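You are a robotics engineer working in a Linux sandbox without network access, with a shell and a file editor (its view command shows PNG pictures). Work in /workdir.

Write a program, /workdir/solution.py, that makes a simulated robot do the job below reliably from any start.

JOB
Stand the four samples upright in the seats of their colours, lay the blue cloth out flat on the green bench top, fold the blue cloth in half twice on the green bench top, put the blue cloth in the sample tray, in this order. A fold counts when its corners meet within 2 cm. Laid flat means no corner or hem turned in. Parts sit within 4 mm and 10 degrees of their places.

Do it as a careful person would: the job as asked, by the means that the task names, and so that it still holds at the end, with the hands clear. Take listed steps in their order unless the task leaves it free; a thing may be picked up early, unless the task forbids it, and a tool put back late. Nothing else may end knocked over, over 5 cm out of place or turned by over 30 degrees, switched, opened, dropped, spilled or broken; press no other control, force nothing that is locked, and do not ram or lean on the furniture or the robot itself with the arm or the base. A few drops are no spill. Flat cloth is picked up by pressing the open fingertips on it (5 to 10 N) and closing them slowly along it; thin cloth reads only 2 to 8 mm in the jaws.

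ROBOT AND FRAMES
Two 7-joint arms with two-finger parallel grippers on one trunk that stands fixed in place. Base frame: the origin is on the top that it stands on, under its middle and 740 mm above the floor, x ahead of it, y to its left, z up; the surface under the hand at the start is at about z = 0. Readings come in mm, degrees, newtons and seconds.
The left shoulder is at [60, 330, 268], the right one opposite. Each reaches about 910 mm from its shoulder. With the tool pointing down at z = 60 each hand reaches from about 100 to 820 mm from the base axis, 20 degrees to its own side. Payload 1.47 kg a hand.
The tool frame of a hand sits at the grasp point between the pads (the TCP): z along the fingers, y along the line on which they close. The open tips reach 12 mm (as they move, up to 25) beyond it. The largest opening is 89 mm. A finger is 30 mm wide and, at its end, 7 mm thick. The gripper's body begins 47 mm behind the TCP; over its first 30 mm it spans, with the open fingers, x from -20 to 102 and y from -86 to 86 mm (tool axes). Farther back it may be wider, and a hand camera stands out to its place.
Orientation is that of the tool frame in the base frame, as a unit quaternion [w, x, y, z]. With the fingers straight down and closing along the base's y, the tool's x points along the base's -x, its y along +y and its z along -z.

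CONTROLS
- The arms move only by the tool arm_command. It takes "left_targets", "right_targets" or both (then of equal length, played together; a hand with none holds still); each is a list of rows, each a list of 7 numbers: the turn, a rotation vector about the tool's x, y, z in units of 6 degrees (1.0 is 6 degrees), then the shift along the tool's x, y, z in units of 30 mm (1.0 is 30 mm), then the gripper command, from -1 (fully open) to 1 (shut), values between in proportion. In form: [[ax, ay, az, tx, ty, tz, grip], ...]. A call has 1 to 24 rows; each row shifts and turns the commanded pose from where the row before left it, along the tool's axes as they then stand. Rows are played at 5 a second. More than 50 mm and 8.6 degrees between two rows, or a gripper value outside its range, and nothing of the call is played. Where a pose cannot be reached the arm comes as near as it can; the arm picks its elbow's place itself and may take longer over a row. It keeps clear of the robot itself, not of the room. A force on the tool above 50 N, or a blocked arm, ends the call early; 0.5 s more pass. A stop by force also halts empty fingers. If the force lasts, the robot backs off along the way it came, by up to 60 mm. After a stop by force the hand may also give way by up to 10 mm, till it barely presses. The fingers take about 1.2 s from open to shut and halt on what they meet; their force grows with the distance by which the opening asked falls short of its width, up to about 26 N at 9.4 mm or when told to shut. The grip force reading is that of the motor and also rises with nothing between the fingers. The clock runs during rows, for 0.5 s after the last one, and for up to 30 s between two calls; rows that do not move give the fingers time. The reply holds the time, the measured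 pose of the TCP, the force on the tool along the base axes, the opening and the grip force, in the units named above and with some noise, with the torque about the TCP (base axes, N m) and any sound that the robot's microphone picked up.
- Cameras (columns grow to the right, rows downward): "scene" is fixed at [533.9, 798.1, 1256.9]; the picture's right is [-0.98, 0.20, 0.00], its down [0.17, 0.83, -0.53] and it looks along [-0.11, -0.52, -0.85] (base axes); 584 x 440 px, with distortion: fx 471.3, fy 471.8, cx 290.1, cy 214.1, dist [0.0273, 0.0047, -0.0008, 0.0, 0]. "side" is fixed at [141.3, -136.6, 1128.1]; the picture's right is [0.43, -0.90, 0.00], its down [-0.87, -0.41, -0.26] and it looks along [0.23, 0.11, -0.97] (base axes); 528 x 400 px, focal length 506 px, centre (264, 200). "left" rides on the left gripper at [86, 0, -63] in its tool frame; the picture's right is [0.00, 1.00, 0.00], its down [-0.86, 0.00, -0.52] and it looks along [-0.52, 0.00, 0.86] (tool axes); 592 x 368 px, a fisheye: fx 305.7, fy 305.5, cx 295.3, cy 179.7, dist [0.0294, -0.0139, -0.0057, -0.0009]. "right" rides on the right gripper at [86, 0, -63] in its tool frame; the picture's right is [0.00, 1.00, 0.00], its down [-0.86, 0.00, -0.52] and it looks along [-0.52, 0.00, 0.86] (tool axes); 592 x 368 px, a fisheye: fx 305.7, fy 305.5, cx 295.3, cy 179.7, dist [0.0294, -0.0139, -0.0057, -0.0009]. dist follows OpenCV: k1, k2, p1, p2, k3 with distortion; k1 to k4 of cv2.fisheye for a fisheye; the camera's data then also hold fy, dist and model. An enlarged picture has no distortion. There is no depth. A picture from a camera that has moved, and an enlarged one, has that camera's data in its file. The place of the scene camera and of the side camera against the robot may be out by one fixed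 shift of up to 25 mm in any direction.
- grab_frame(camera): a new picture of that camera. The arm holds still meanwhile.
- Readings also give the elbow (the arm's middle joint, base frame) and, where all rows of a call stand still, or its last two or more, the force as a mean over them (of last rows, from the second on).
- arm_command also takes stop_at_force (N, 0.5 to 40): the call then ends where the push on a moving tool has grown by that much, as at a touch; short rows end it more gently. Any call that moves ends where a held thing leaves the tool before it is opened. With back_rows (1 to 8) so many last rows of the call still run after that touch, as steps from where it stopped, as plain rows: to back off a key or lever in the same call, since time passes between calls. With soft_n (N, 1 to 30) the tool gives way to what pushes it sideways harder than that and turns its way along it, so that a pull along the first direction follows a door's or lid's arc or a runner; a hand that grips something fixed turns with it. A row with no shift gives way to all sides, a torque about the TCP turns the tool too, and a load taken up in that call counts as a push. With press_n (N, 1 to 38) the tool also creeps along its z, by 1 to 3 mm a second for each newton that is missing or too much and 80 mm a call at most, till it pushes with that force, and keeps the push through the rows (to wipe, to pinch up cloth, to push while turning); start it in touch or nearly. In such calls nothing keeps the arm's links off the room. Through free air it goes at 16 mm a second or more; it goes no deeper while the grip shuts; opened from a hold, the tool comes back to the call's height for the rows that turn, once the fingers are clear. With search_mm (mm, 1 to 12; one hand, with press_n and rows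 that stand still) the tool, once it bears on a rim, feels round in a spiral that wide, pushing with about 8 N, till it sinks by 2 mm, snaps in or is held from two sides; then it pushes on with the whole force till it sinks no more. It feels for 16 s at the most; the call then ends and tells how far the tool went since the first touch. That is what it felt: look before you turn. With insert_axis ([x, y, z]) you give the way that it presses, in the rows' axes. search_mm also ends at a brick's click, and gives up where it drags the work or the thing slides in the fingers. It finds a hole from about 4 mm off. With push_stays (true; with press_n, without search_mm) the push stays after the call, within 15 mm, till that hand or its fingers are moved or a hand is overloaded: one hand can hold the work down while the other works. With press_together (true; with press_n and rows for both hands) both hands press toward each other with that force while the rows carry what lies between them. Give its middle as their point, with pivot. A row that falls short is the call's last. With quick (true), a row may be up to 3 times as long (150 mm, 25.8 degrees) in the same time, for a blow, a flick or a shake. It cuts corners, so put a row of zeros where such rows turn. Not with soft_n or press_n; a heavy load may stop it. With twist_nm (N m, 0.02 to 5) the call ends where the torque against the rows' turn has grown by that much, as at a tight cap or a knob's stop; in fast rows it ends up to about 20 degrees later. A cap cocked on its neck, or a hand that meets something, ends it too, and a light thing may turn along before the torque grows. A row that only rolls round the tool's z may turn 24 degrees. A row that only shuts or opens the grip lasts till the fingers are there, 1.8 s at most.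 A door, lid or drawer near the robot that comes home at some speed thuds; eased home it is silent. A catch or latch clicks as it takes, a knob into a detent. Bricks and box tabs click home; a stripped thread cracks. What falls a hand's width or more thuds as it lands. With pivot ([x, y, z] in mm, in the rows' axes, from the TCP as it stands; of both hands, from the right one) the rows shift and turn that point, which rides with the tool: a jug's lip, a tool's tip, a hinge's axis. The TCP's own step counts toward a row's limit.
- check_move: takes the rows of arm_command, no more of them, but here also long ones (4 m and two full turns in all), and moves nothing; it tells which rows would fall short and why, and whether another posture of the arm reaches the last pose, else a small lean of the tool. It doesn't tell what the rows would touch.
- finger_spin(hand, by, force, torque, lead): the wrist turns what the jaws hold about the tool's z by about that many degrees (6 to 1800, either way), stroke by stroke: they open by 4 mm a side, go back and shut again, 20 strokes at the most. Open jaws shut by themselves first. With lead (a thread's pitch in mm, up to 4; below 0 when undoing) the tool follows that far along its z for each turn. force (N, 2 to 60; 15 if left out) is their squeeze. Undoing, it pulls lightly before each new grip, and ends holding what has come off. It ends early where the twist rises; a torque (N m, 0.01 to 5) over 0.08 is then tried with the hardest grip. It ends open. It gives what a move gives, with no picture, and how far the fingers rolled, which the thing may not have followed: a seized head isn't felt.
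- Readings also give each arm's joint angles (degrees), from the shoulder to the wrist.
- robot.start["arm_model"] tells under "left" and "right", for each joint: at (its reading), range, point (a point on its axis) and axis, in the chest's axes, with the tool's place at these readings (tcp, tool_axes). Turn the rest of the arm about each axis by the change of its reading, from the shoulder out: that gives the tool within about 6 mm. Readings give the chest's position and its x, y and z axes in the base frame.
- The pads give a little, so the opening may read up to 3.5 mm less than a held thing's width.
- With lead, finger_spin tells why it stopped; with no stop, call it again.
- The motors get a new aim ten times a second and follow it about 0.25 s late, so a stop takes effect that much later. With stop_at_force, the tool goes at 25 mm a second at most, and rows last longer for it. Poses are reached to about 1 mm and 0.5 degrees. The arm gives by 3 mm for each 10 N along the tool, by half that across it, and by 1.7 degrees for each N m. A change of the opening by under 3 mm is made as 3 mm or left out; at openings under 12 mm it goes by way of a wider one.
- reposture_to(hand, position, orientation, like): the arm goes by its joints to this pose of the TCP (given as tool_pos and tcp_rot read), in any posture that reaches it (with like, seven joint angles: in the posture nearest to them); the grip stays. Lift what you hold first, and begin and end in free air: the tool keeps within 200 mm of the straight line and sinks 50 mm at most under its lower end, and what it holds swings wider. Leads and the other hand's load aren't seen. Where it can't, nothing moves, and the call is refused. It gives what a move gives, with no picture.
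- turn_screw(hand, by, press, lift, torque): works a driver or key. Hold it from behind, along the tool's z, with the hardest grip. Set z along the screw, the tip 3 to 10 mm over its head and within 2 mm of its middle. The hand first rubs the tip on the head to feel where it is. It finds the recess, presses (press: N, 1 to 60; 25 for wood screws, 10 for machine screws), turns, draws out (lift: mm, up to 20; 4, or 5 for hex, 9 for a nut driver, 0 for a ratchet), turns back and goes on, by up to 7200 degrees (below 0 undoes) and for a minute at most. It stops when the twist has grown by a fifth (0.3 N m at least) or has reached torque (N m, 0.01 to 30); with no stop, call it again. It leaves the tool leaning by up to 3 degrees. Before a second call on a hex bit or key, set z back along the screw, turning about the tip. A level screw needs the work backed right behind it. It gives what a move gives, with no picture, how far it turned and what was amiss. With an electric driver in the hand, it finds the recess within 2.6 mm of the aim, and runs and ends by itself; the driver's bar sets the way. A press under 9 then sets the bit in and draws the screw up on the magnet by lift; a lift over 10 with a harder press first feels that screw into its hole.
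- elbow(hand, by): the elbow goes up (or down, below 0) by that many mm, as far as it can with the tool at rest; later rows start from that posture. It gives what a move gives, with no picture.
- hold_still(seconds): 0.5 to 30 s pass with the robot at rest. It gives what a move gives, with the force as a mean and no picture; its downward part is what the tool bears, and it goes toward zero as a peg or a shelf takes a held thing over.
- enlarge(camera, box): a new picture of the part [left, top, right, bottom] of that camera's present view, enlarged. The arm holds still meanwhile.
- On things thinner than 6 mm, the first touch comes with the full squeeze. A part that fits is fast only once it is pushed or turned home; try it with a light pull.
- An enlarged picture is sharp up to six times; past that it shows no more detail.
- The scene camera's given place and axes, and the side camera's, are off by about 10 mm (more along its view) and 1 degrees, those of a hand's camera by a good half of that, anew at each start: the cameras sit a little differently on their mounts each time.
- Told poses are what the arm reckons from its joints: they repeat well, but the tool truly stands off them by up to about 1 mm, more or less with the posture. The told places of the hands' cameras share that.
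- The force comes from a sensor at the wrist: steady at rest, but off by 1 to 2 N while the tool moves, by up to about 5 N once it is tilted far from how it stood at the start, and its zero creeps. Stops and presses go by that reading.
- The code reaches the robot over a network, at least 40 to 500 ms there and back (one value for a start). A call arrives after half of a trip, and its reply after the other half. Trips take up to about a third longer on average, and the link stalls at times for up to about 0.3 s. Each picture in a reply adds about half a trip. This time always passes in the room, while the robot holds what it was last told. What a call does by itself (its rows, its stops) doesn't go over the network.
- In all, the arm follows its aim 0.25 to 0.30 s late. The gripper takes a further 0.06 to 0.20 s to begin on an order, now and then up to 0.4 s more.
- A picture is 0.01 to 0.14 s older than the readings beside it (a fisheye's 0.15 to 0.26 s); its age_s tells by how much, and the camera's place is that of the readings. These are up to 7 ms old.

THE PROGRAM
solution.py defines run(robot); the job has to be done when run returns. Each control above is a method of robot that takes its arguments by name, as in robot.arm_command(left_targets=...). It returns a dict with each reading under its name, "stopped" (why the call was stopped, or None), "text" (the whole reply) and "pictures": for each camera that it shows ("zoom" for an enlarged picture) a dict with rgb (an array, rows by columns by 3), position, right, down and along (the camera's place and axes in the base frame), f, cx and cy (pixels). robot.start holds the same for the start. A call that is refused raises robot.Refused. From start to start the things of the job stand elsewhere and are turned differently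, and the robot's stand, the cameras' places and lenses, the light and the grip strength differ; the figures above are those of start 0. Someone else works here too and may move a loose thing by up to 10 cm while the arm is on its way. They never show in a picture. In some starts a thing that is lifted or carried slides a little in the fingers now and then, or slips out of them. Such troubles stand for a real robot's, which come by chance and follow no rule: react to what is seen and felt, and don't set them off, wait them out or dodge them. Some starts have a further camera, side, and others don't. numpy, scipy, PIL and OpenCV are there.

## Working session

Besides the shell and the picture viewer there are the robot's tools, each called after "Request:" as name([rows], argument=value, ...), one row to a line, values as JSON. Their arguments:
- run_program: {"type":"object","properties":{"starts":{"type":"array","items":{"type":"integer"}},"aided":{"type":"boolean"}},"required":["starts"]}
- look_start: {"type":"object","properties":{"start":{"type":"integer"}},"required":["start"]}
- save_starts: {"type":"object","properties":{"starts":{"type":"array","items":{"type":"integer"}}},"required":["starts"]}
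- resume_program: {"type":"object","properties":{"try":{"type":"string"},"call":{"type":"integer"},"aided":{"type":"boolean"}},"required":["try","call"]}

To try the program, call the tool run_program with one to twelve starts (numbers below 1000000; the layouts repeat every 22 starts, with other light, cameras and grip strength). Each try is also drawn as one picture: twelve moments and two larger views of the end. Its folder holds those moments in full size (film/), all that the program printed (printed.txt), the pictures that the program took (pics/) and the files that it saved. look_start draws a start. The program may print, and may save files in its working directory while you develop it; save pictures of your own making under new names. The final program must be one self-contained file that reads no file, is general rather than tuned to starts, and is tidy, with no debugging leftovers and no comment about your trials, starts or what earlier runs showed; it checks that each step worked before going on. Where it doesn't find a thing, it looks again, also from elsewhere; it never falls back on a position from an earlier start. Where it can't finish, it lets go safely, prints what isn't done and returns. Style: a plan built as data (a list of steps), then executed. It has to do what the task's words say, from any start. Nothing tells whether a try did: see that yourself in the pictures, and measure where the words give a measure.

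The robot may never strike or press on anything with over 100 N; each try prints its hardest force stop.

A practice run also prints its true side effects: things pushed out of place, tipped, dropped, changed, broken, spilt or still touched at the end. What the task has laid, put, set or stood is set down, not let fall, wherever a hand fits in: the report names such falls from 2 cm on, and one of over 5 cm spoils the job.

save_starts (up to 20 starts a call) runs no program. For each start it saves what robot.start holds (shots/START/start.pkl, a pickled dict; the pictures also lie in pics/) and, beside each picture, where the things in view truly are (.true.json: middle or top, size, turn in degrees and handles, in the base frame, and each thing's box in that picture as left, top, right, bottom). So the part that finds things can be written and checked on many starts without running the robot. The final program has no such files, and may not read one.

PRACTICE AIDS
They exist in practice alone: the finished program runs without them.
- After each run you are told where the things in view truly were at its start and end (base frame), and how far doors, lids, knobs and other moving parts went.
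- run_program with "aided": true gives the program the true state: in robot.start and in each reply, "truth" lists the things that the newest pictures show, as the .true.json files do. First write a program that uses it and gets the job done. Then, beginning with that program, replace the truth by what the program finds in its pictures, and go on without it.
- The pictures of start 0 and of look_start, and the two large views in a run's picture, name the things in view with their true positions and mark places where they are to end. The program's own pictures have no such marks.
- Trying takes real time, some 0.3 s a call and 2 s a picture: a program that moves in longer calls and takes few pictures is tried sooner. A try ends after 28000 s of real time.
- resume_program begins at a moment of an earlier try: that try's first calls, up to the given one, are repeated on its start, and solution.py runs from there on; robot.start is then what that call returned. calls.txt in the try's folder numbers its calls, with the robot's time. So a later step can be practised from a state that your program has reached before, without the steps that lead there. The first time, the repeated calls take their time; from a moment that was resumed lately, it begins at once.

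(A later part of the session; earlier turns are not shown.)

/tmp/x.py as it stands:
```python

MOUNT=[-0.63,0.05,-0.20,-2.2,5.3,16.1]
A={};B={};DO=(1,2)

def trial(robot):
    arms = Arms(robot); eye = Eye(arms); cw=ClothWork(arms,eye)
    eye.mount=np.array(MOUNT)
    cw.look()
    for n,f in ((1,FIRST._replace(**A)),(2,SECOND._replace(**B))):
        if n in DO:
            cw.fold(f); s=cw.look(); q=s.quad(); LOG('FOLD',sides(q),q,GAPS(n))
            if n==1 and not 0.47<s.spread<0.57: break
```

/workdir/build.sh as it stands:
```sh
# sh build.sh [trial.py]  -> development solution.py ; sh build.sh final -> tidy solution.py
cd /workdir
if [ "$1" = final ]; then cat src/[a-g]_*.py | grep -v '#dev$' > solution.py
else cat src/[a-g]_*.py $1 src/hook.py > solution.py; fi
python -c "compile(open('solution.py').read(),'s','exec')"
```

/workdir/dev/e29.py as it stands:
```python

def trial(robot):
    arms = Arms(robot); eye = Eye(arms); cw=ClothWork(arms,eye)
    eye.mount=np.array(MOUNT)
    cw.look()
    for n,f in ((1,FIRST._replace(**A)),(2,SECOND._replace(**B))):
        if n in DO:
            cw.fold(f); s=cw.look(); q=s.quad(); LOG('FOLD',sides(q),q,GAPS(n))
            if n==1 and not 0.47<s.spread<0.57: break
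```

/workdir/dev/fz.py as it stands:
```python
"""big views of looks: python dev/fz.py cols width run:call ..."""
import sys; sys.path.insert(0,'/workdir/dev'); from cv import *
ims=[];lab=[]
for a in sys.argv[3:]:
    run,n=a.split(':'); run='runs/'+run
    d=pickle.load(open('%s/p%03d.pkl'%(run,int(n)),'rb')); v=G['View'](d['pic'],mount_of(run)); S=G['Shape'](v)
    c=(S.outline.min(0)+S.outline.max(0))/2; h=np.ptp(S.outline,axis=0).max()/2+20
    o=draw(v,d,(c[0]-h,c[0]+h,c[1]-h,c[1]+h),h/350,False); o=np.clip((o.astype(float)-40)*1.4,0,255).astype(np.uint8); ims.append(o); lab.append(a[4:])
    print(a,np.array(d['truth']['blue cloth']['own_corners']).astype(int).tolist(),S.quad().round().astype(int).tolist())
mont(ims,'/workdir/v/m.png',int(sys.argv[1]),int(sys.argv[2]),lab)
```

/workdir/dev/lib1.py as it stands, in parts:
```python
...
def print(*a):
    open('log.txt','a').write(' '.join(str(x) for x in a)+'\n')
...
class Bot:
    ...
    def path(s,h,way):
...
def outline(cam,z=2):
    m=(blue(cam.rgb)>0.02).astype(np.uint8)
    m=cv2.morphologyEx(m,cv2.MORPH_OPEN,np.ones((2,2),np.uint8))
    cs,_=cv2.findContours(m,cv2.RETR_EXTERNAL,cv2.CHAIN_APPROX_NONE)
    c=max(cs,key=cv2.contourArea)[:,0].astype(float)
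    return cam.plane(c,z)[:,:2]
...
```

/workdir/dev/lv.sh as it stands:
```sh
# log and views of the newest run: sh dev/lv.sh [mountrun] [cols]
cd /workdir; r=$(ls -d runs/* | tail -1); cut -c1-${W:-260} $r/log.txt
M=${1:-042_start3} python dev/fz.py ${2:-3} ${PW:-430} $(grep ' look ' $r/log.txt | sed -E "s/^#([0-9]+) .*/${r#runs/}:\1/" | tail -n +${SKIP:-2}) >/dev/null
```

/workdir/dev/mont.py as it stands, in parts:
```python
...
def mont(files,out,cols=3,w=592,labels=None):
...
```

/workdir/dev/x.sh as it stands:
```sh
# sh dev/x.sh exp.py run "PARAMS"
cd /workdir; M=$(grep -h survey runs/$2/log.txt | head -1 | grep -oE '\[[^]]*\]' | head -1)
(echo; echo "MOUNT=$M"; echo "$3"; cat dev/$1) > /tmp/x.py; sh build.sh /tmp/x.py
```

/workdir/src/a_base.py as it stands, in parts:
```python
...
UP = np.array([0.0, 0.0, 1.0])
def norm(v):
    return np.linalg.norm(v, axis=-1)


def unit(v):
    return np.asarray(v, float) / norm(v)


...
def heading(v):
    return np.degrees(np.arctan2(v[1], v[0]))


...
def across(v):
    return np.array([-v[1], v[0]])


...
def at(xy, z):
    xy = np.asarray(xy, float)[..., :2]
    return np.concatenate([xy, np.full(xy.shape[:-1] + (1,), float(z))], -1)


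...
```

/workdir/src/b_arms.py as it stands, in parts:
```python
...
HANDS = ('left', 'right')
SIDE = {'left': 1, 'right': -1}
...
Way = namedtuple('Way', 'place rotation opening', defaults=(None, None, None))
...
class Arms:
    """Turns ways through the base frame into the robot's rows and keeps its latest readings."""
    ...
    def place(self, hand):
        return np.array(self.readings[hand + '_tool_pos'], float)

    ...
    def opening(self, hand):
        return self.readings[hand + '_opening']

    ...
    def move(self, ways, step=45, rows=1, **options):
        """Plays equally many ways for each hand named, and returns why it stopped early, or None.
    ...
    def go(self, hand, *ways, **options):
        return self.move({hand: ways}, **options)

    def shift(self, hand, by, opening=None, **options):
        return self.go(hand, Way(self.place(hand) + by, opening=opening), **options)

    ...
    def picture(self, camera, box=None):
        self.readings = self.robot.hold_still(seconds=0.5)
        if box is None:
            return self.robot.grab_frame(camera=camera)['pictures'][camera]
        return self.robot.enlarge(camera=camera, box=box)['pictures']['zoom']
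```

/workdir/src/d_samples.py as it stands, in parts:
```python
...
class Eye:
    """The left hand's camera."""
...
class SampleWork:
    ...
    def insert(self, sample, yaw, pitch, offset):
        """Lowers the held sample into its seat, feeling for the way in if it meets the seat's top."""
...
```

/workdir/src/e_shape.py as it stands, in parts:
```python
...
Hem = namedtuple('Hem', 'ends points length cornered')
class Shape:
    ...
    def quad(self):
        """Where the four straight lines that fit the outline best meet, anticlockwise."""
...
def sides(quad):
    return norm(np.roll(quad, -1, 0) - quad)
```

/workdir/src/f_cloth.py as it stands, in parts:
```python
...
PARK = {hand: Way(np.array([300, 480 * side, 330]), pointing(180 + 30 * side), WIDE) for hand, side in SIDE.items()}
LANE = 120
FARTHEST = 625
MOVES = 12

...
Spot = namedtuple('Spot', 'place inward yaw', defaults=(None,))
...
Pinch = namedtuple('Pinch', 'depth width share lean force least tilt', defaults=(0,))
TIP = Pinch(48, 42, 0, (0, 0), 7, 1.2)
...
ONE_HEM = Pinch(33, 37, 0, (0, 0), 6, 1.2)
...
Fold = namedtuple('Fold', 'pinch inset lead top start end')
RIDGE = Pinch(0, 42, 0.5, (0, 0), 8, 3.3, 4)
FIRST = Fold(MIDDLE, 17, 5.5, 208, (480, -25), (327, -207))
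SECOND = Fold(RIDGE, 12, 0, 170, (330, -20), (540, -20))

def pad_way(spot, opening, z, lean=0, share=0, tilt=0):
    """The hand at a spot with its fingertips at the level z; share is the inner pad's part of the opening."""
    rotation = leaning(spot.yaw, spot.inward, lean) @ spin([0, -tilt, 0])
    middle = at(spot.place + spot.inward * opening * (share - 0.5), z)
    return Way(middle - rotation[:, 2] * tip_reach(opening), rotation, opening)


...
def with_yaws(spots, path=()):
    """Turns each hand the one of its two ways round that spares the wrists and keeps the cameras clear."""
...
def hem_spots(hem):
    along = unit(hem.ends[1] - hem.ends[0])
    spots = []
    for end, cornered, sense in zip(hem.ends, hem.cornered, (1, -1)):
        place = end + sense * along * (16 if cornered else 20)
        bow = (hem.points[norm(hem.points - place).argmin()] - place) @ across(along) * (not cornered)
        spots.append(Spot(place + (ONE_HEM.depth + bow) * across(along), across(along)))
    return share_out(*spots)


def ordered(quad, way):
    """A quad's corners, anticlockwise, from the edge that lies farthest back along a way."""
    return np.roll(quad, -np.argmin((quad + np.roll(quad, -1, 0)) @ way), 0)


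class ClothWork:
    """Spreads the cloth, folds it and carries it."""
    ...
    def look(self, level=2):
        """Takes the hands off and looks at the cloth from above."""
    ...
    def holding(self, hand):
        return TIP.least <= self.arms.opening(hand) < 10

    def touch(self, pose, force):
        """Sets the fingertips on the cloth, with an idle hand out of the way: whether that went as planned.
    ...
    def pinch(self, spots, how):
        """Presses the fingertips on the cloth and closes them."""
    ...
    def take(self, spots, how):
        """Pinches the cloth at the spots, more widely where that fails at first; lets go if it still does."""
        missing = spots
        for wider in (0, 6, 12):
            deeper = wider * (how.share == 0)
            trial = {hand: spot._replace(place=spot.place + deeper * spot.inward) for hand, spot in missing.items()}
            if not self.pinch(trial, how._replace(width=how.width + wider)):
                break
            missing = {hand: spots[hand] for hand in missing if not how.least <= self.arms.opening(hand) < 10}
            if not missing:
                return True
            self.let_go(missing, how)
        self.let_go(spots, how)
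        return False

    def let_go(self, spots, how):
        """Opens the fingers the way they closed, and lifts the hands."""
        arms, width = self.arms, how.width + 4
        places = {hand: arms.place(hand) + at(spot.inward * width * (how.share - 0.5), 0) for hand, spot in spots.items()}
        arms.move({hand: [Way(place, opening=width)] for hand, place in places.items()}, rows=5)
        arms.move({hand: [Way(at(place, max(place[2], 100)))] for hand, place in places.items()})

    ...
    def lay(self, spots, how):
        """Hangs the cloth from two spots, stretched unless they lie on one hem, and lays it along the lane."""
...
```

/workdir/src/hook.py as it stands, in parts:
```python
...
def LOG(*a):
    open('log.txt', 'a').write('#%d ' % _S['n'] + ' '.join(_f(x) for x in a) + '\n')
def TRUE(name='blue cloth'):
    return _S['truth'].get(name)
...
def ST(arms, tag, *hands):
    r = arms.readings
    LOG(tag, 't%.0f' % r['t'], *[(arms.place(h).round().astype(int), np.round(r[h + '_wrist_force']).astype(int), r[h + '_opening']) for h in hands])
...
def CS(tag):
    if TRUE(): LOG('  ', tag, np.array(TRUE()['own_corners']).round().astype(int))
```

```bash
cd /workdir && sh dev/lv.sh 042_start3 2
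```

```text
#5 look 1.01 (((208,150,1),(209,-156,1),(589,-172,1),(593,136,1)),0.97,13.0)
#5 fold {left:([410,127],[-1.00,0.03],88.3) right:([401,-149],[-1.00,0.03],268)} 51.7 ((-62,0,27),(60,118,132))
#10 pinched t233 ([410,126,26],[1,1,6],5.9) ([402,-149,26],[-1,-1,8],2.0)
#10    taken [[228,156,1],[229,-157,1],[579,-173,1],[583,140,1]]
#12 laid t241 ([223,-120,33],[2,0,5],2.0) ([432,-295,30],[-1,1,-1],2.0)
#12    laid [[318,38,1],[556,-168,3],[560,-166,4],[312,26,2]]
#20 look 0.51 (((317,37,1),(555,-168,3),(560,-165,4),(311,25,2)),0.51,23.0)
#20 FOLD [318,200,315,186] [[195,-107],[432,-319],[560,-165],[316,33.6]] ([6.0,12.0,-1.00],[-5.0,-3.0,-1.00])
#20 fold {left:([433,-74.3],[-0.77,0.64],230) right:([324,-204],[-0.77,0.64],50.0)} 40.0 ((97,135,120),(-156,-130,-116))
#25 pinched t272 ([434,-73,27],[0,1,5],2.0) ([321,-205,27],[-2,1,1],2.9)
#32 pinched t288 ([434,-73,28],[-2,2,11],11.5) ([323,-205,27],[1,0,2],2.9)
#39 pinched t308 ([434,-73,28],[-1,0,8],11.2) ([324,-204,28],[0,0,9],6.5)
#48 look 0.42 (((337,17,1),(532,-164,6),(530,-152,2),(334,5,2)),0.41,37.0)
#48 FOLD [241,199,269,190] [[220,-133],[398,-296],[542,-159],[338,16.7]] [266,257,12,13,260,251]
#48 END real 285
```

View /workdir/v/m.png

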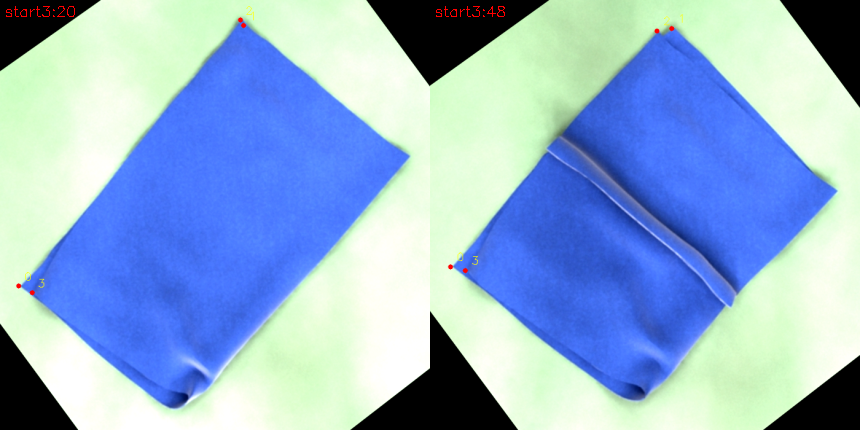

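```bash
cd /workdir && cat > dev/e30.py <<'E'

def trial(robot):
    arms = Arms(robot); eye = Eye(arms); cw=ClothWork(arms,eye)
    eye.mount=np.array(MOUNT)
    for (edge,pos,pd,F,tilt,w) in TESTS:
        s=cw.look(); q=ordered(s.quad(),WAY); inw=unit(q[2]+q[3]-q[0]-q[1])
        if edge: q=np.roll(q,2,0); inw=-inw
        u=across(inw); P=(q[0]+q[1])/2+pos*u
        e=s.outline[norm(s.outline-P).argmin()]; P=P+inw*((e-P)@inw)
        hand='right' if edge else 'left'
        sp={hand:Spot(P+pd*inw,u,heading(inw))}; how=Pinch(0,w,0.5,(0,0),F,1,tilt)
        C0=np.array(TRUE()['own_corners'])
        cw.pinch(sp,how); C1=np.array(TRUE()['own_corners']); o=arms.opening(hand)
        arms.shift(hand,25*UP,step=12); o2=arms.opening(hand); arms.shift(hand,-23*UP,step=12)
        LOG('TEST',(edge,pos,pd,F,tilt,w),o,o2,((C1-C0)[:,:2]@u).round().astype(int))
        cw.let_go(sp,how)
    cw.look()
E
sh dev/x.sh e30.py 042_start3 "WAY=(1,-1);TESTS=[(0,0,13,18,2,42),(0,-95,13,12,4,42),(0,95,13,25,0,42),(1,0,14,18,2,42),(1,-95,8,12,0,42),(1,95,20,25,0,42)]"
```

```text
(no output)
```

Request:
resume_program(try="044_start3", call=115, aided=true)

```text
start 3: the program ran to its end; ended at 463 s after 97 calls; force stops 0; side effects: none; picture: runs/052_start3/film.png
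truly, at the start (base frame, mm): green handle middle [58.0, 554.0, 30.0], turned -161.0 degrees; red runner middle [31.0, 646.0, 20.0], turned -161.0 degrees; brass ferrule middle [114.0, 680.0, 27.0], turned -161.0 degrees; black end cap middle [141.0, 589.0, 16.0], turned -161.0 degrees; blue cloth middle [171.0, -41.0, 23.0], its own corners [[192.0, -47.0, 9.0], [187.0, -146.0, 29.0], [211.0, -95.0, 53.0], [71.0, 73.0, 2.0]], 23% lying open; green bench top top [295.0, 245.0, 0.0], turned -90.0 degrees; sample tray top [95.0, 599.0, 4.0], turned -161.0 degrees; sample tray middle [85.0, 627.0, 14.0], turned -161.0 degrees
truly, at the end (base frame, mm): green handle middle [58.0, 554.0, 30.0], turned -161.0 degrees; red runner middle [31.0, 646.0, 20.0], turned -161.0 degrees; brass ferrule middle [114.0, 680.0, 27.0], turned -161.0 degrees; black end cap middle [141.0, 589.0, 16.0], turned -161.0 degrees; blue cloth middle [429.0, -58.0, 2.0], its own corners [[492.0, 113.0, 3.0], [260.0, -88.0, 2.0], [248.0, -96.0, 1.0], [485.0, 109.0, 3.0]], 49% lying open; green bench top top [295.0, 245.0, 0.0], turned -90.0 degrees; sample tray top [95.0, 599.0, 4.0], turned -161.0 degrees
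```

```bash
cd /workdir && sh dev/lv.sh 042_start3 3 | grep -E 'TEST|pinched|CRASH|STOP'
```

```text
#11 pinched t276 ([367,2,27],[-1,1,20],7.9)
#13 TEST (0,0,13,18,2,42) 7.9 2.0 [-16,21,17,-15]
#27 pinched t313 ([294,-52,27],[0,0,12],7.6)
#29 TEST (0,-95,13,12,4,42) 7.6 2.0 [1,17,18,1]
#43 pinched t350 ([431,77,27],[0,-2,25],6.8)
#45 TEST (0,95,13,25,0,42) 6.8 2.0 [-18,1,-1,-4]
#58 pinched t386 ([479,-104,26],[-3,-3,18],5.6)
#60 TEST (1,0,14,18,2,42) 5.6 1.60 [-4,1,1,-4]
#73 pinched t418 ([555,-52,26],[-1,0,12],7.2)
#75 TEST (1,-95,8,12,0,42) 7.2 2.3 [-8,-8,-8,-8]
#88 pinched t448 ([407,-176,26],[-4,-4,25],7.2)
#90 TEST (1,95,20,25,0,42) 7.2 2.0 [3,2,3,3]
```

View /workdir/v/m.png

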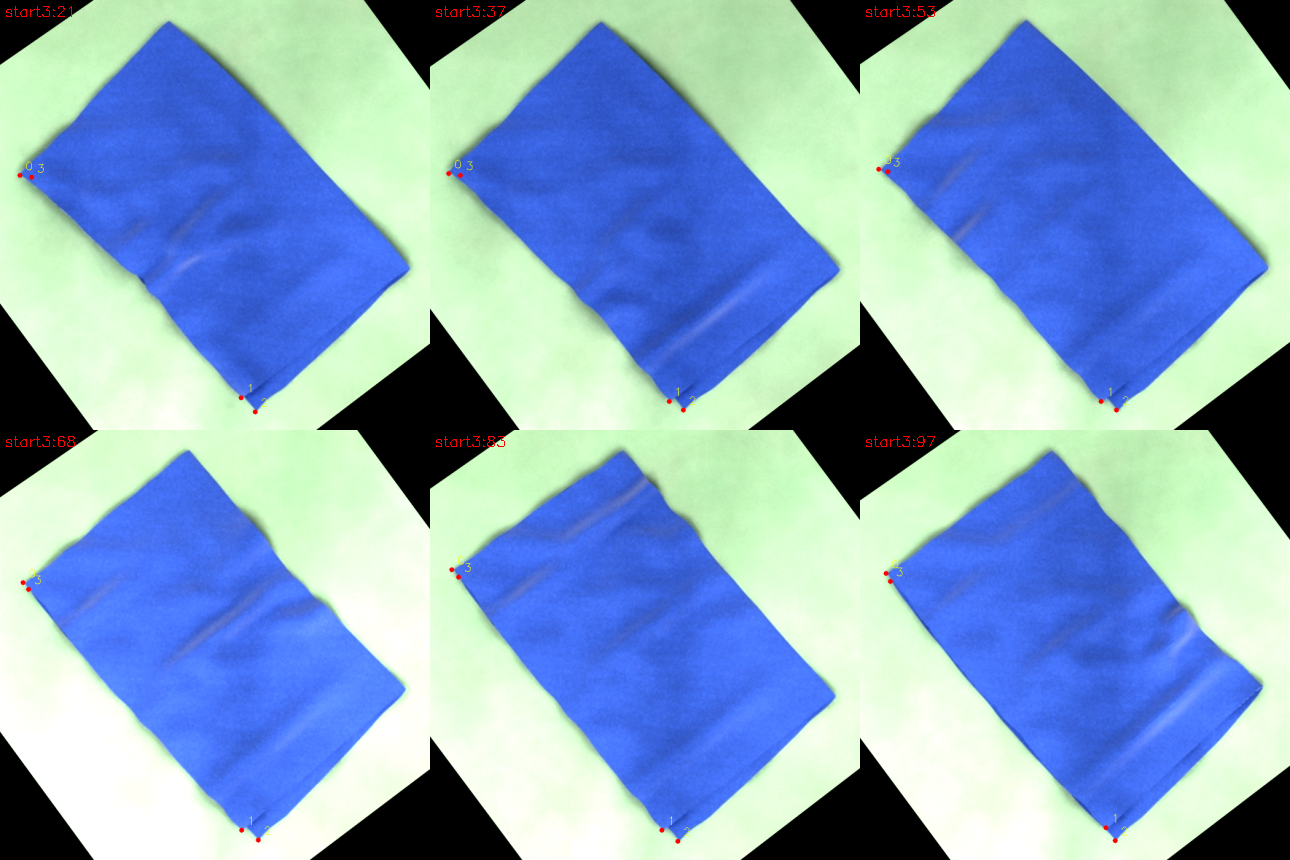

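```bash
cd /workdir && sed -i 's/RIDGE = Pinch(0, 42, 0.5, (0, 0), 8, 3.3, 4)/RIDGE = Pinch(0, 42, 0.5, (0, 0), 10, 1.2, 2)/; s/17, 5.5, 208/17, 2.5, 208/' src/f_cloth.py && sh dev/x.sh e29.py 042_start3 "A={};B={};DO=(1,2)"
```

```text
(no output)
```

Request:
resume_program(try="042_start3", call=96, aided=true)

```text
start 3: the program ran to its end; ended at 288 s after 36 calls; force stops 0; side effects: none; picture: runs/053_start3/film.png
truly, at the start (base frame, mm): green handle middle [58.0, 554.0, 30.0], turned -161.0 degrees; red runner middle [31.0, 646.0, 20.0], turned -161.0 degrees; brass ferrule middle [114.0, 680.0, 27.0], turned -161.0 degrees; black end cap middle [141.0, 589.0, 16.0], turned -161.0 degrees; blue cloth middle [171.0, -41.0, 23.0], its own corners [[192.0, -47.0, 9.0], [187.0, -146.0, 29.0], [211.0, -95.0, 53.0], [71.0, 73.0, 2.0]], 23% lying open; green bench top top [295.0, 245.0, 0.0], turned -90.0 degrees; sample tray top [95.0, 599.0, 4.0], turned -161.0 degrees; sample tray middle [85.0, 627.0, 14.0], turned -161.0 degrees
truly, at the end (base frame, mm): green handle middle [58.0, 554.0, 30.0], turned -161.0 degrees; red runner middle [31.0, 646.0, 20.0], turned -161.0 degrees; brass ferrule middle [114.0, 680.0, 27.0], turned -161.0 degrees; black end cap middle [141.0, 589.0, 16.0], turned -161.0 degrees; blue cloth middle [459.0, -40.0, 12.0], its own corners [[379.0, 4.0, 1.0], [441.0, 4.0, 9.0], [402.0, 75.0, 1.0], [397.0, 70.0, 1.0]], 27% lying open; green bench top top [295.0, 245.0, 0.0], turned -90.0 degrees; sample tray top [95.0, 599.0, 4.0], turned -161.0 degrees
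```

```bash
cd /workdir && sh dev/lv.sh 042_start3 2
```

```text
#5 look 1.01 (((208,150,1),(209,-156,1),(589,-172,1),(593,136,1)),0.97,13.0)
#5 fold {left:([407,127],[-1.00,0.03],88.3) right:([398,-149],[-1.00,0.03],268)} 51.7 ((-61,0,27),(60,118,132))
#10 pinched t226 ([406,126,26],[-2,0,6],2.0) ([400,-149,26],[1,-1,6],2.0)
#10    taken [[227,154,1],[227,-158,1],[581,-173,1],[579,140,1]]
#12 laid t235 ([222,-119,30],[0,0,0],2.0) ([432,-296,30],[0,0,-1],2.0)
#12    laid [[315,33,1],[544,-176,14],[563,-173,14],[324,28,1]]
#20 look 0.53 (((315,33,1),(544,-175,14),(563,-173,13),(324,28,1)),0.52,16.0)
#20 FOLD [314,197,322,197] [[195,-117],[436,-318],[567,-170],[320,35.9]] ([-9.0,5.0,0.00],[-19.0,-2.0,1.00])
#20 fold {left:([434,-78.7],[-0.77,0.63],231) right:([324,-213],[-0.77,0.63],50.6)} 39.4 ((98,134,120),(-153,-130,-116))
#25 pinched t262 ([436,-80,27],[1,0,8],2.0) ([324,-212,26],[-2,-2,16],2.9)
#25    taken [[320,24,1],[531,-164,8],[549,-162,1],[338,16,1]]
#27 laid t270 ([540,68,30],[0,-1,1],2.0) ([541,-107,31],[-1,2,2],3.2)
#27    laid [[373,-2,1],[443,4,8],[403,74,1],[400,66,1]]
#36 look 0.27 (((379,4,1),(441,4,9),(402,75,1),(397,70,1)),0.27,36.0)
#36 FOLD [170,195,151,207] [[376,-129],[546,-118],[554,77.2],[402,75.9]] [63,75,68,81,80,7]
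#36 END real 151
```

View /workdir/v/m.png

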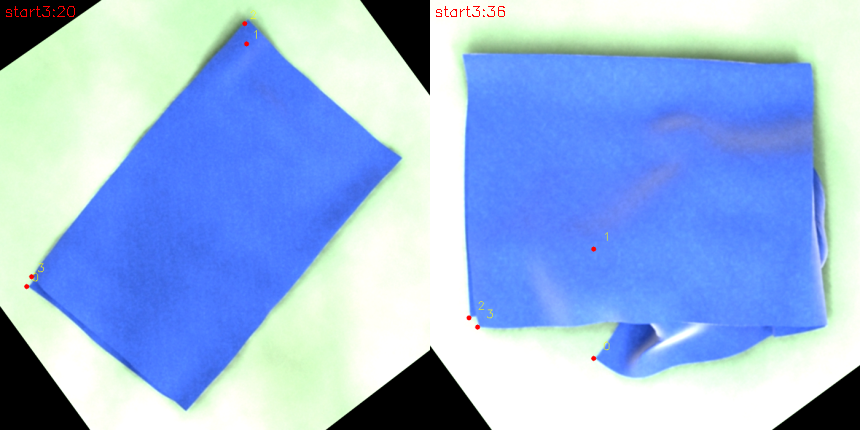

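```bash
cd /workdir && cat > dev/e30.py <<'E'

def trial(robot):
    arms = Arms(robot); eye = Eye(arms); cw=ClothWork(arms,eye)
    eye.mount=np.array(MOUNT)
    for (pos,pd,F,tilt,w,*more) in TESTS:
        s=cw.look(); q=ordered(s.quad(),WAY); inw=unit(q[2]+q[3]-q[0]-q[1])
        u=across(inw); P=(q[0]+q[1])/2+pos*u
        e=s.outline[norm(s.outline-P).argmin()]; P=P+inw*((e-P)@inw)
        hand='left'
        sp={hand:Spot(P+pd*inw,u,heading(inw))}; how=Pinch(0,w,0.5,(0,0),F,1,tilt)
        C0=np.array(TRUE()['own_corners'])
        cw.pinch(sp,how); C1=np.array(TRUE()['own_corners']); o=arms.opening(hand); z=arms.place(hand)[2]
        arms.go(hand,Way(),rows=3,press_n=2); o1=arms.opening(hand)
        arms.shift(hand,45*UP,step=12); o2=arms.opening(hand); C2=np.array(TRUE()['own_corners']); arms.picture('left'); n=_S['n']; arms.shift(hand,-44*UP,step=12)
        LOG('TEST',n,(pos,pd,F,tilt,w),'off',((C0[[0,1]]-C0[[3,2]])[:,:2]@inw).round(),o,o1,o2,((C1-C0)[:,:2]@u).round().astype(int),((C2-C0)[:,:2]@u).round().astype(int))
        arms.go(hand,Way(opening=70),rows=8,press_n=4); arms.shift(hand,70*UP)
    cw.look()
E
cat > dev/tv.py <<'E'
import sys,re,glob,cv2; sys.path.insert(0,'/workdir/dev'); from mont import mont
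r=sorted(glob.glob('/workdir/runs/*'))[-1]; ims=[];lab=[]
for l in open(r+'/log.txt'):
    if re.search('TEST|CRASH|STOP|Error',l): print(l[:200],end='')
    m=re.search(r'TEST (\d+) (\S+)',l)
    if m: ims.append(cv2.imread(r+'/p%03d.jpg'%int(m[1]))[20:300,150:450]); lab.append(m[2])
mont(ims,'/workdir/v/m.png',4,300,lab)
E
sh dev/x.sh e30.py 042_start3 "WAY=(1,-1);TESTS=[(0,13,18,2,42),(-60,13,8,4,42),(60,8,12,0,42),(0,13,12,4,56),(-60,20,18,0,56),(60,6,8,6,42),(0,13,18,-3,42),(-60,13,25,2,66)]"
```

```text
(no output)
```

Request:
resume_program(try="044_start3", call=115, aided=true)

```text
start 3: the program ran to its end; ended at 591 s after 157 calls; force stops 1, the hardest at 81 N; side effects: none; picture: runs/054_start3/film.png
truly, at the start (base frame, mm): green handle middle [58.0, 554.0, 30.0], turned -161.0 degrees; red runner middle [31.0, 646.0, 20.0], turned -161.0 degrees; brass ferrule middle [114.0, 680.0, 27.0], turned -161.0 degrees; black end cap middle [141.0, 589.0, 16.0], turned -161.0 degrees; blue cloth middle [171.0, -41.0, 23.0], its own corners [[192.0, -47.0, 9.0], [187.0, -146.0, 29.0], [211.0, -95.0, 53.0], [71.0, 73.0, 2.0]], 23% lying open; green bench top top [295.0, 245.0, 0.0], turned -90.0 degrees; sample tray top [95.0, 599.0, 4.0], turned -161.0 degrees; sample tray middle [85.0, 627.0, 14.0], turned -161.0 degrees
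truly, at the end (base frame, mm): green handle middle [58.0, 554.0, 30.0], turned -161.0 degrees; red runner middle [31.0, 646.0, 20.0], turned -161.0 degrees; brass ferrule middle [114.0, 680.0, 27.0], turned -161.0 degrees; black end cap middle [141.0, 589.0, 16.0], turned -161.0 degrees; blue cloth middle [394.0, -18.0, 5.0], its own corners [[406.0, 152.0, 1.0], [246.0, -11.0, 1.0], [252.0, -70.0, 7.0], [434.0, 137.0, 4.0]], 47% lying open; green bench top top [295.0, 245.0, 0.0], turned -90.0 degrees; sample tray top [95.0, 599.0, 4.0], turned -161.0 degrees
```

```bash
cd /workdir && python dev/tv.py
```

```text
#16 TEST 15 (0,13,18,2,42) off [-6.0,-1.00] 8.5 5.6 2.0 [-17,19,16,-16] [-20,44,19,-12]
#35 TEST 34 (-60,13,8,4,42) off [-11.0,-8.0] 2.0 2.0 2.0 [0,17,10,-1] [-6,44,8,-1]
#54 TEST 53 (60,8,12,0,42) off [-18.0,-20.0] 6.5 2.3 2.3 [-23,15,13,-18] [-49,20,18,-41]
#73 TEST 72 (0,13,12,4,56) off [-19.0,-18.0] 3.2 2.9 2.9 [-20,32,27,-13] [-36,60,51,-25]
#92 TEST 91 (-60,20,18,0,56) off [-24.0,-16.0] 3.6 3.2 3.2 [6,20,19,4] [10,36,41,6]
#111 TEST 110 (60,6,8,6,42) off [-22.0,-31.0] 2.0 2.0 2.0 [-19,-1,-1,0] [-39,-1,-1,-1]
#130 TEST 129 (0,13,18,-3,42) off [-26.0,-33.0] 2.0 2.0 2.0 [-7,19,2,-6] [-11,31,3,-5]
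#146   STOPPED stopped in row 4 (left hand): the held thing left the tool; the commanded pose is now the measured one
#149   STOPPED stopped in row 4 (left hand): the force on the tool passed its limit at 81 N (the readings are from after the stop); the commanded pose is now the measured one
#149 TEST 148 (-60,13,25,2,66) off [-33.0,-50.0] 74.3 72.4 51.1 [-15,29,12,-21] [-15,23,13,-20]
```

View /workdir/v/m.png

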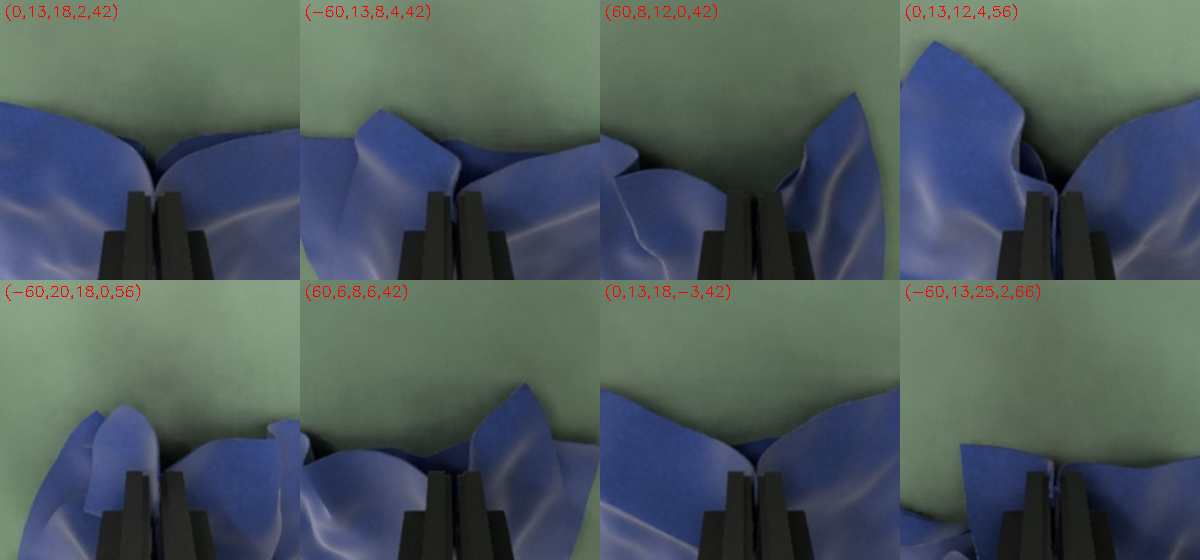

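```bash
cd /workdir && sed -i 's/RIDGE = Pinch(0, 42, 0.5, (0, 0), 10, 1.2, 2)/RIDGE = Pinch(0, 58, 0.5, (0, 0), 11, 2.2, 2)/; s/Fold(RIDGE, 12, 0, 170, (330, -20), (540, -20))/Fold(RIDGE, 12, 0, 162, (330, -20), (520, -20))/' src/f_cloth.py && sh dev/x.sh e29.py 042_start3 "A={};B={};DO=(2,)"
```

```text
(no output)
```

Request:
resume_program(try="053_start3", call=116, aided=true)

```text
start 3: the program ran to its end; ended at 326 s after 35 calls; force stops 0; side effects: none; picture: runs/055_start3/film.png
truly, at the start (base frame, mm): green handle middle [58.0, 554.0, 30.0], turned -161.0 degrees; red runner middle [31.0, 646.0, 20.0], turned -161.0 degrees; brass ferrule middle [114.0, 680.0, 27.0], turned -161.0 degrees; black end cap middle [141.0, 589.0, 16.0], turned -161.0 degrees; blue cloth middle [171.0, -41.0, 23.0], its own corners [[192.0, -47.0, 9.0], [187.0, -146.0, 29.0], [211.0, -95.0, 53.0], [71.0, 73.0, 2.0]], 23% lying open; green bench top top [295.0, 245.0, 0.0], turned -90.0 degrees; sample tray top [95.0, 599.0, 4.0], turned -161.0 degrees; sample tray middle [85.0, 627.0, 14.0], turned -161.0 degrees
truly, at the end (base frame, mm): green handle middle [58.0, 554.0, 30.0], turned -161.0 degrees; red runner middle [31.0, 646.0, 20.0], turned -161.0 degrees; brass ferrule middle [114.0, 680.0, 27.0], turned -161.0 degrees; black end cap middle [141.0, 589.0, 16.0], turned -161.0 degrees; blue cloth middle [465.0, -7.0, 4.0], its own corners [[412.0, 110.0, 1.0], [404.0, 80.0, 1.0], [408.0, 86.0, 1.0], [428.0, 105.0, 1.0]], 27% lying open; green bench top top [295.0, 245.0, 0.0], turned -90.0 degrees; sample tray top [95.0, 599.0, 4.0], turned -161.0 degrees
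```

```bash
cd /workdir && sh dev/lv.sh 042_start3 2
```

```text
#5 look 0.53 (((315,33,1),(544,-175,14),(563,-173,13),(324,28,1)),0.52,16.0)
#5 fold {left:([434,-79.2],[-0.77,0.64],231) right:([324,-213],[-0.77,0.64],50.5)} 39.5 ((98,134,121),(-153,-130,-117))
#10 pinched t268 ([435,-79,27],[-1,0,10],11.2) ([323,-214,26],[-2,-2,14],2.9)
#17 pinched t283 ([435,-80,27],[1,0,9],11.5)
#19   short 8 left [435,-79.5,100,231] [18,28,32,107,-17,49,109]
#24 pinched t302 ([435,-79,27],[-2,1,13],3.2)
#24    taken [[386,16,2],[511,-133,10],[529,-129,6],[398,0,3]]
#26 laid t310 ([519,67,31],[0,0,2],3.2) ([520,-106,30],[-1,0,2],2.9)
#26    laid [[424,112,3],[415,83,1],[419,89,1],[444,106,4]]
#35 look 0.28 (((412,110,1),(404,80,1),(408,86,1),(428,105,1)),0.27,26.0)
#35 FOLD [181,191,150,226] [[348,-105],[528,-120],[556,69.5],[412,112]] [31,24,17,7,35,28]
#35 END real 294
```

View /workdir/v/m.png

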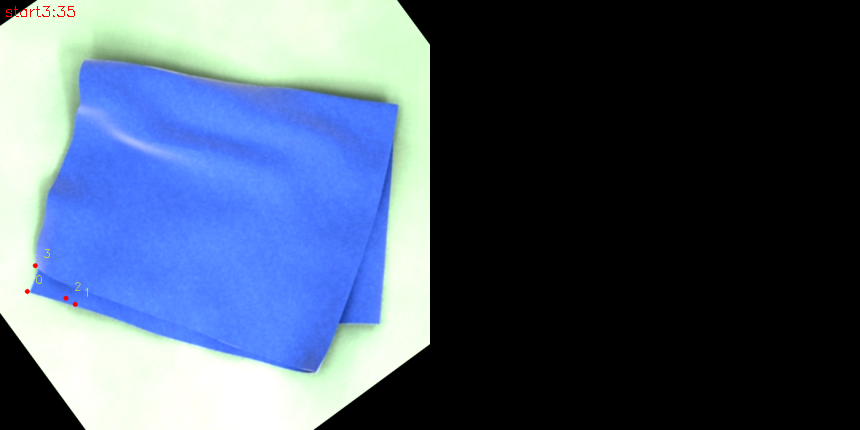

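```bash
cd /workdir && cat > dev/e31.py <<'E'

def trial(robot):
    arms = Arms(robot); eye = Eye(arms); cw=ClothWork(arms,eye)
    eye.mount=np.array(MOUNT)
    for k,(pos,pd,F,tilt,w,lean) in enumerate(TESTS):
        if k%3==0: s=cw.look(); q=ordered(s.quad(),WAY); inw=unit(q[2]+q[3]-q[0]-q[1])
        u=across(inw); P=(q[0]+q[1])/2+pos*u; M=(q[2]+q[3])/2+pos*u
        sp={'left':Spot(P+pd*inw,u,heading(inw)),'right':Spot(M-pd*inw,u,heading(-inw))}; how=Pinch(0,w,0.5,lean,F,1,tilt)
        O=lambda: (arms.opening('left'),arms.opening('right'))
        C0=np.array(TRUE()['own_corners'])
        cw.pinch(sp,how); C1=np.array(TRUE()['own_corners']); o=O()
        arms.move({h:[Way(arms.place(h)+40*UP)] for h in HANDS},step=8); o2=O(); C2=np.array(TRUE()['own_corners']); arms.picture('left'); n=_S['n']
        arms.move({h:[Way(arms.place(h)-39*UP)] for h in HANDS},step=12)
        LOG('TEST',n,(pos,pd,F,tilt,w,lean),'off',((C0[[0,1]]-C0[[3,2]])[:,:2]@inw).round(),o,o2,((C1-C0)[:,:2]@u).round().astype(int),((C2-C0)[:,:2]@u).round().astype(int))
        arms.move({h:[Way(opening=w+12)] for h in HANDS},rows=8,press_n=2); arms.move({h:[Way(arms.place(h)+70*UP)] for h in HANDS})
    cw.look()
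E
sh dev/x.sh e31.py 042_start3 "WAY=(-1,-1);Z=(0,0);TESTS=[(0,12,11,2,58,Z),(-20,12,11,2,58,Z),(20,12,11,2,58,Z),(0,12,11,2,52,Z),(-24,12,11,2,52,Z),(24,12,11,2,52,Z),(4,12,11,2,66,Z),(-16,12,11,2,66,Z)]"
```

```text
(no output)
```

Request:
resume_program(try="053_start3", call=116, aided=true)

```text
start 3: the program ran to its end; ended at 471 s after 108 calls; force stops 0; side effects: none; picture: runs/056_start3/film.png
truly, at the start (base frame, mm): green handle middle [58.0, 554.0, 30.0], turned -161.0 degrees; red runner middle [31.0, 646.0, 20.0], turned -161.0 degrees; brass ferrule middle [114.0, 680.0, 27.0], turned -161.0 degrees; black end cap middle [141.0, 589.0, 16.0], turned -161.0 degrees; blue cloth middle [171.0, -41.0, 23.0], its own corners [[192.0, -47.0, 9.0], [187.0, -146.0, 29.0], [211.0, -95.0, 53.0], [71.0, 73.0, 2.0]], 23% lying open; green bench top top [295.0, 245.0, 0.0], turned -90.0 degrees; sample tray top [95.0, 599.0, 4.0], turned -161.0 degrees; sample tray middle [85.0, 627.0, 14.0], turned -161.0 degrees
truly, at the end (base frame, mm): green handle middle [58.0, 554.0, 30.0], turned -161.0 degrees; red runner middle [31.0, 646.0, 20.0], turned -161.0 degrees; brass ferrule middle [114.0, 680.0, 27.0], turned -161.0 degrees; black end cap middle [141.0, 589.0, 16.0], turned -161.0 degrees; blue cloth middle [353.0, -119.0, 4.0], its own corners [[331.0, 53.0, 1.0], [503.0, -167.0, 11.0], [513.0, -152.0, 2.0], [355.0, 29.0, 1.0]], 46% lying open; green bench top top [295.0, 245.0, 0.0], turned -90.0 degrees; sample tray top [95.0, 599.0, 4.0], turned -161.0 degrees
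```

```bash
cd /workdir && python dev/tv.py
```

```text
#14 TEST 13 (0,12,11,2,58,(0,0)) off [2.0,14.0] (12.4,2.9) (12.4,2.9) [22,-22,-23,25] [21,-27,-26,29]
#25 TEST 24 (-20,12,11,2,58,(0,0)) off [3.0,12.0] (8.8,2.9) (4.3,2.9) [23,-16,-15,25] [37,-29,-29,40]
#36 TEST 35 (20,12,11,2,58,(0,0)) off [-1.00,12.0] (4.3,3.6) (3.6,3.2) [26,-19,-20,31] [24,-31,-36,30]
#52 TEST 51 (0,12,11,2,52,(0,0)) off [3.0,15.0] (12.4,7.6) (12.4,2.3) [21,-16,-18,20] [13,-30,-31,18]
#63 TEST 62 (-24,12,11,2,52,(0,0)) off [5.0,15.0] (3.6,4.9) (3.2,2.9) [25,-4,-3,23] [20,-17,-16,24]
#74 TEST 73 (24,12,11,2,52,(0,0)) off [5.0,15.0] (8.5,2.9) (7.6,3.2) [16,-20,-17,16] [17,-36,-33,16]
#90 TEST 89 (4,12,11,2,66,(0,0)) off [3.0,14.0] (3.2,4.0) (3.2,4.0) [24,-17,-18,29] [30,-27,-31,38]
#101 TEST 100 (-16,12,11,2,66,(0,0)) off [6.0,14.0] (4.3,3.6) (4.0,3.6) [31,-26,-30,33] [34,-32,-45,40]
```

View /workdir/v/m.png

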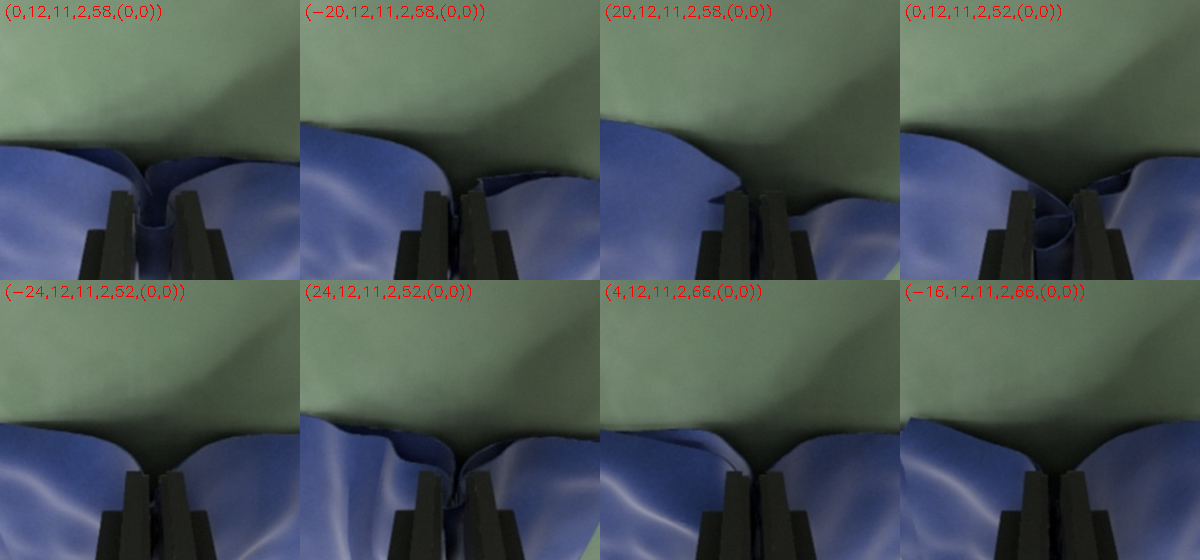

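```bash
cd /workdir && python - <<'E'
s=open('src/f_cloth.py').read()
s=s.replace("(16 if cornered else 20)","(INSET if cornered else 20)").replace("LANE = 120\n","LANE = 120\nINSET = 50\n")
s=s.replace("return TIP.least <= self.arms.opening(hand) < 10","return TIP.least <= self.arms.opening(hand) < 14")
s=s.replace("if not how.least <= self.arms.opening(hand) < 10}","if not how.least <= self.arms.opening(hand) < 14}")
s=s.replace("RIDGE = Pinch(0, 58,","RIDGE = Pinch(0, 66,")
open('src/f_cloth.py','w').write(s)
E
cat > dev/e32.py <<'E'

def trial(robot):
    arms = Arms(robot); eye = Eye(arms); cw=ClothWork(arms,eye)
    eye.mount=np.array(MOUNT)
    for k in range(N+1):
        s=cw.look(); q=ordered(s.quad(),(1,0)); C=np.array(TRUE()['own_corners'])[:,:2]
        def sh(C):
            a=(C[1]-C[0]+C[2]-C[3])/2; b=(C[3]-C[0]+C[2]-C[1])/2
            return np.degrees(np.arcsin(unit(a)@unit(b)))
        Q=q[[norm(q-c).argmin() for c in C]]
        LOG('Q',sides(C),'lack',norm(Q-C),'shear',sh(C),sh(Q))
        if k==N: break
        e=q[2:] if FAR[k] else q[:2]
        cw.lay(hem_spots(Hem(e,np.linspace(*e,20),310,(True,True))),ONE_HEM)
E
sh dev/x.sh e32.py 042_start3 "N=4;FAR=(1,1,0,0)"
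```

```text
(no output)
```

Request:
resume_program(try="042_start3", call=96, aided=true)

```text
start 3: the program ran to its end; ended at 375 s after 77 calls; force stops 0; side effects: none; picture: runs/057_start3/film.png
truly, at the start (base frame, mm): green handle middle [58.0, 554.0, 30.0], turned -161.0 degrees; red runner middle [31.0, 646.0, 20.0], turned -161.0 degrees; brass ferrule middle [114.0, 680.0, 27.0], turned -161.0 degrees; black end cap middle [141.0, 589.0, 16.0], turned -161.0 degrees; blue cloth middle [171.0, -41.0, 23.0], its own corners [[192.0, -47.0, 9.0], [187.0, -146.0, 29.0], [211.0, -95.0, 53.0], [71.0, 73.0, 2.0]], 23% lying open; green bench top top [295.0, 245.0, 0.0], turned -90.0 degrees; sample tray top [95.0, 599.0, 4.0], turned -161.0 degrees; sample tray middle [85.0, 627.0, 14.0], turned -161.0 degrees
truly, at the end (base frame, mm): green handle middle [58.0, 554.0, 30.0], turned -161.0 degrees; red runner middle [31.0, 646.0, 20.0], turned -161.0 degrees; brass ferrule middle [114.0, 680.0, 27.0], turned -161.0 degrees; black end cap middle [141.0, 589.0, 16.0], turned -161.0 degrees; blue cloth middle [363.0, 12.0, 2.0], its own corners [[172.0, 167.0, 1.0], [179.0, -131.0, 1.0], [555.0, -154.0, 1.0], [559.0, 159.0, 1.0]], 96% lying open; green bench top top [295.0, 245.0, 0.0], turned -90.0 degrees; sample tray top [95.0, 599.0, 4.0], turned -161.0 degrees
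```

```bash
cd /workdir && PW=320 sh dev/lv.sh 042_start3 4
```

```text
#5 look 1.01 (((208,150,1),(209,-156,1),(589,-172,1),(593,136,1)),0.97,13.0)
#5 Q [306,380,308,385] lack [5.2,2.2,7.9,4.4] shear 1.97 1.67
#11 pinched t227 ([565,87,26],[1,0,5],2.0) ([565,-124,25],[1,0,4],2.0)
#12   lay True 211 385
#23 look 0.99 (((211,184,1),(211,-124,1),(593,-138,1),(587,168,1)),0.96,17.0)
#23 Q [308,382,306,376] lack [3.4,2.3,4.0,1.92] shear 2.8 1.86
#29 pinched t269 ([555,121,26],[1,1,5],2.3) ([558,-89,26],[2,0,6],2.3)
#30   lay True 209 385
#41 look 0.99 (((209,183,1),(209,-126,1),(591,-137,1),(586,168,1)),0.96,17.0)
#41 Q [309,382,305,377] lack [2.2,1.14,3.7,2.2] shear 2.4 1.81
#47 pinched t308 ([243,131,26],[-1,-1,2],2.3) ([240,-75,26],[-3,0,8],2.0)
#48   lay False 209 385
#59 look 1.00 (((172,167,1),(186,-131,2),(561,-152,1),(562,160,1)),0.96,18.0)
#59 Q [298,376,312,390] lack [5.9,9.6,3.2,2.2] shear 3.3 2.1
#65 pinched t348 ([210,120,26],[-2,2,11],2.0) ([209,-84,26],[-2,-2,13],2.0)
#66   lay False 205 385
#77 look 0.99 (((172,167,1),(179,-131,1),(555,-154,1),(559,159,1)),0.96,17.0)
#77 Q [298,377,313,387] lack [17.0,2.9,1.10,1.96] shear 2.6 1.42
#77 END real 288
```

View /workdir/v/m.png

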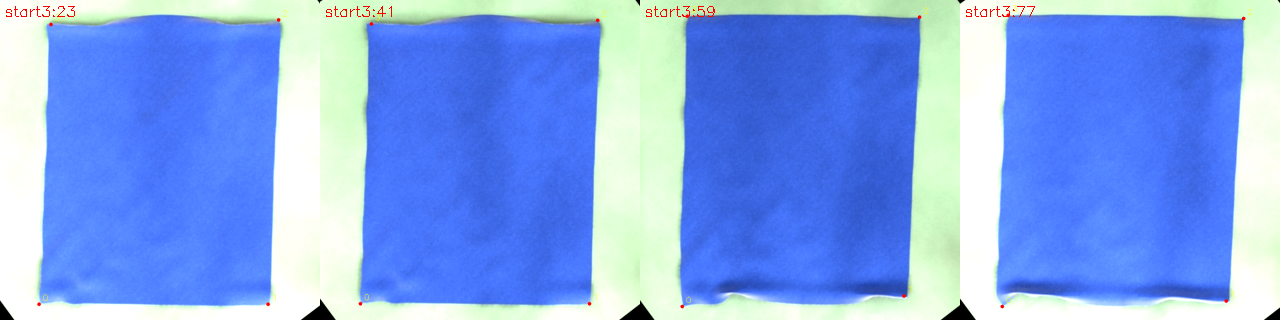

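```bash
cd /workdir && cat > dev/e33.py <<'E'

def trial(robot):
    arms = Arms(robot); eye = Eye(arms); cw=ClothWork(arms,eye)
    eye.mount=np.array(MOUNT)
    for k,(F,D) in enumerate(T+[(0,0)]):
        s=cw.look(); q=ordered(s.quad(),(1,0)); C=np.array(TRUE()['own_corners'])[:,:2]
        def sh(C):
            a=(C[1]-C[0]+C[2]-C[3])/2; b=(C[3]-C[0]+C[2]-C[1])/2
            return np.degrees(np.arcsin(unit(a)@unit(b)))
        Q=q[[norm(q-c).argmin() for c in C]]
        LOG('Q',sides(C),'lack',norm(Q-C),'shear',sh(C),sh(Q))
        if not F: break
        d=unit(Q[3]-Q[1])
        sp=with_yaws({'left':Spot(Q[3]-60*d,across(d)),'right':Spot(Q[1]+60*d,across(d))})
        if cw.touch(lambda z:{h:pad_way(p,30,z,0,0.5) for h,p in sp.items()},F):
            for _ in range(2):
                arms.move({h:[Way(arms.place(h)+at(SIDE[h]*d*D/2,0))] for h in HANDS},step=1.5,press_n=F); ST(arms,'pulled',*HANDS); CS('')
        arms.move({h:[Way(arms.place(h)+70*UP)] for h in HANDS})
E
sh dev/x.sh e33.py 042_start3 "T=[(6,10),(12,16)]"
```

```text
(no output)
```

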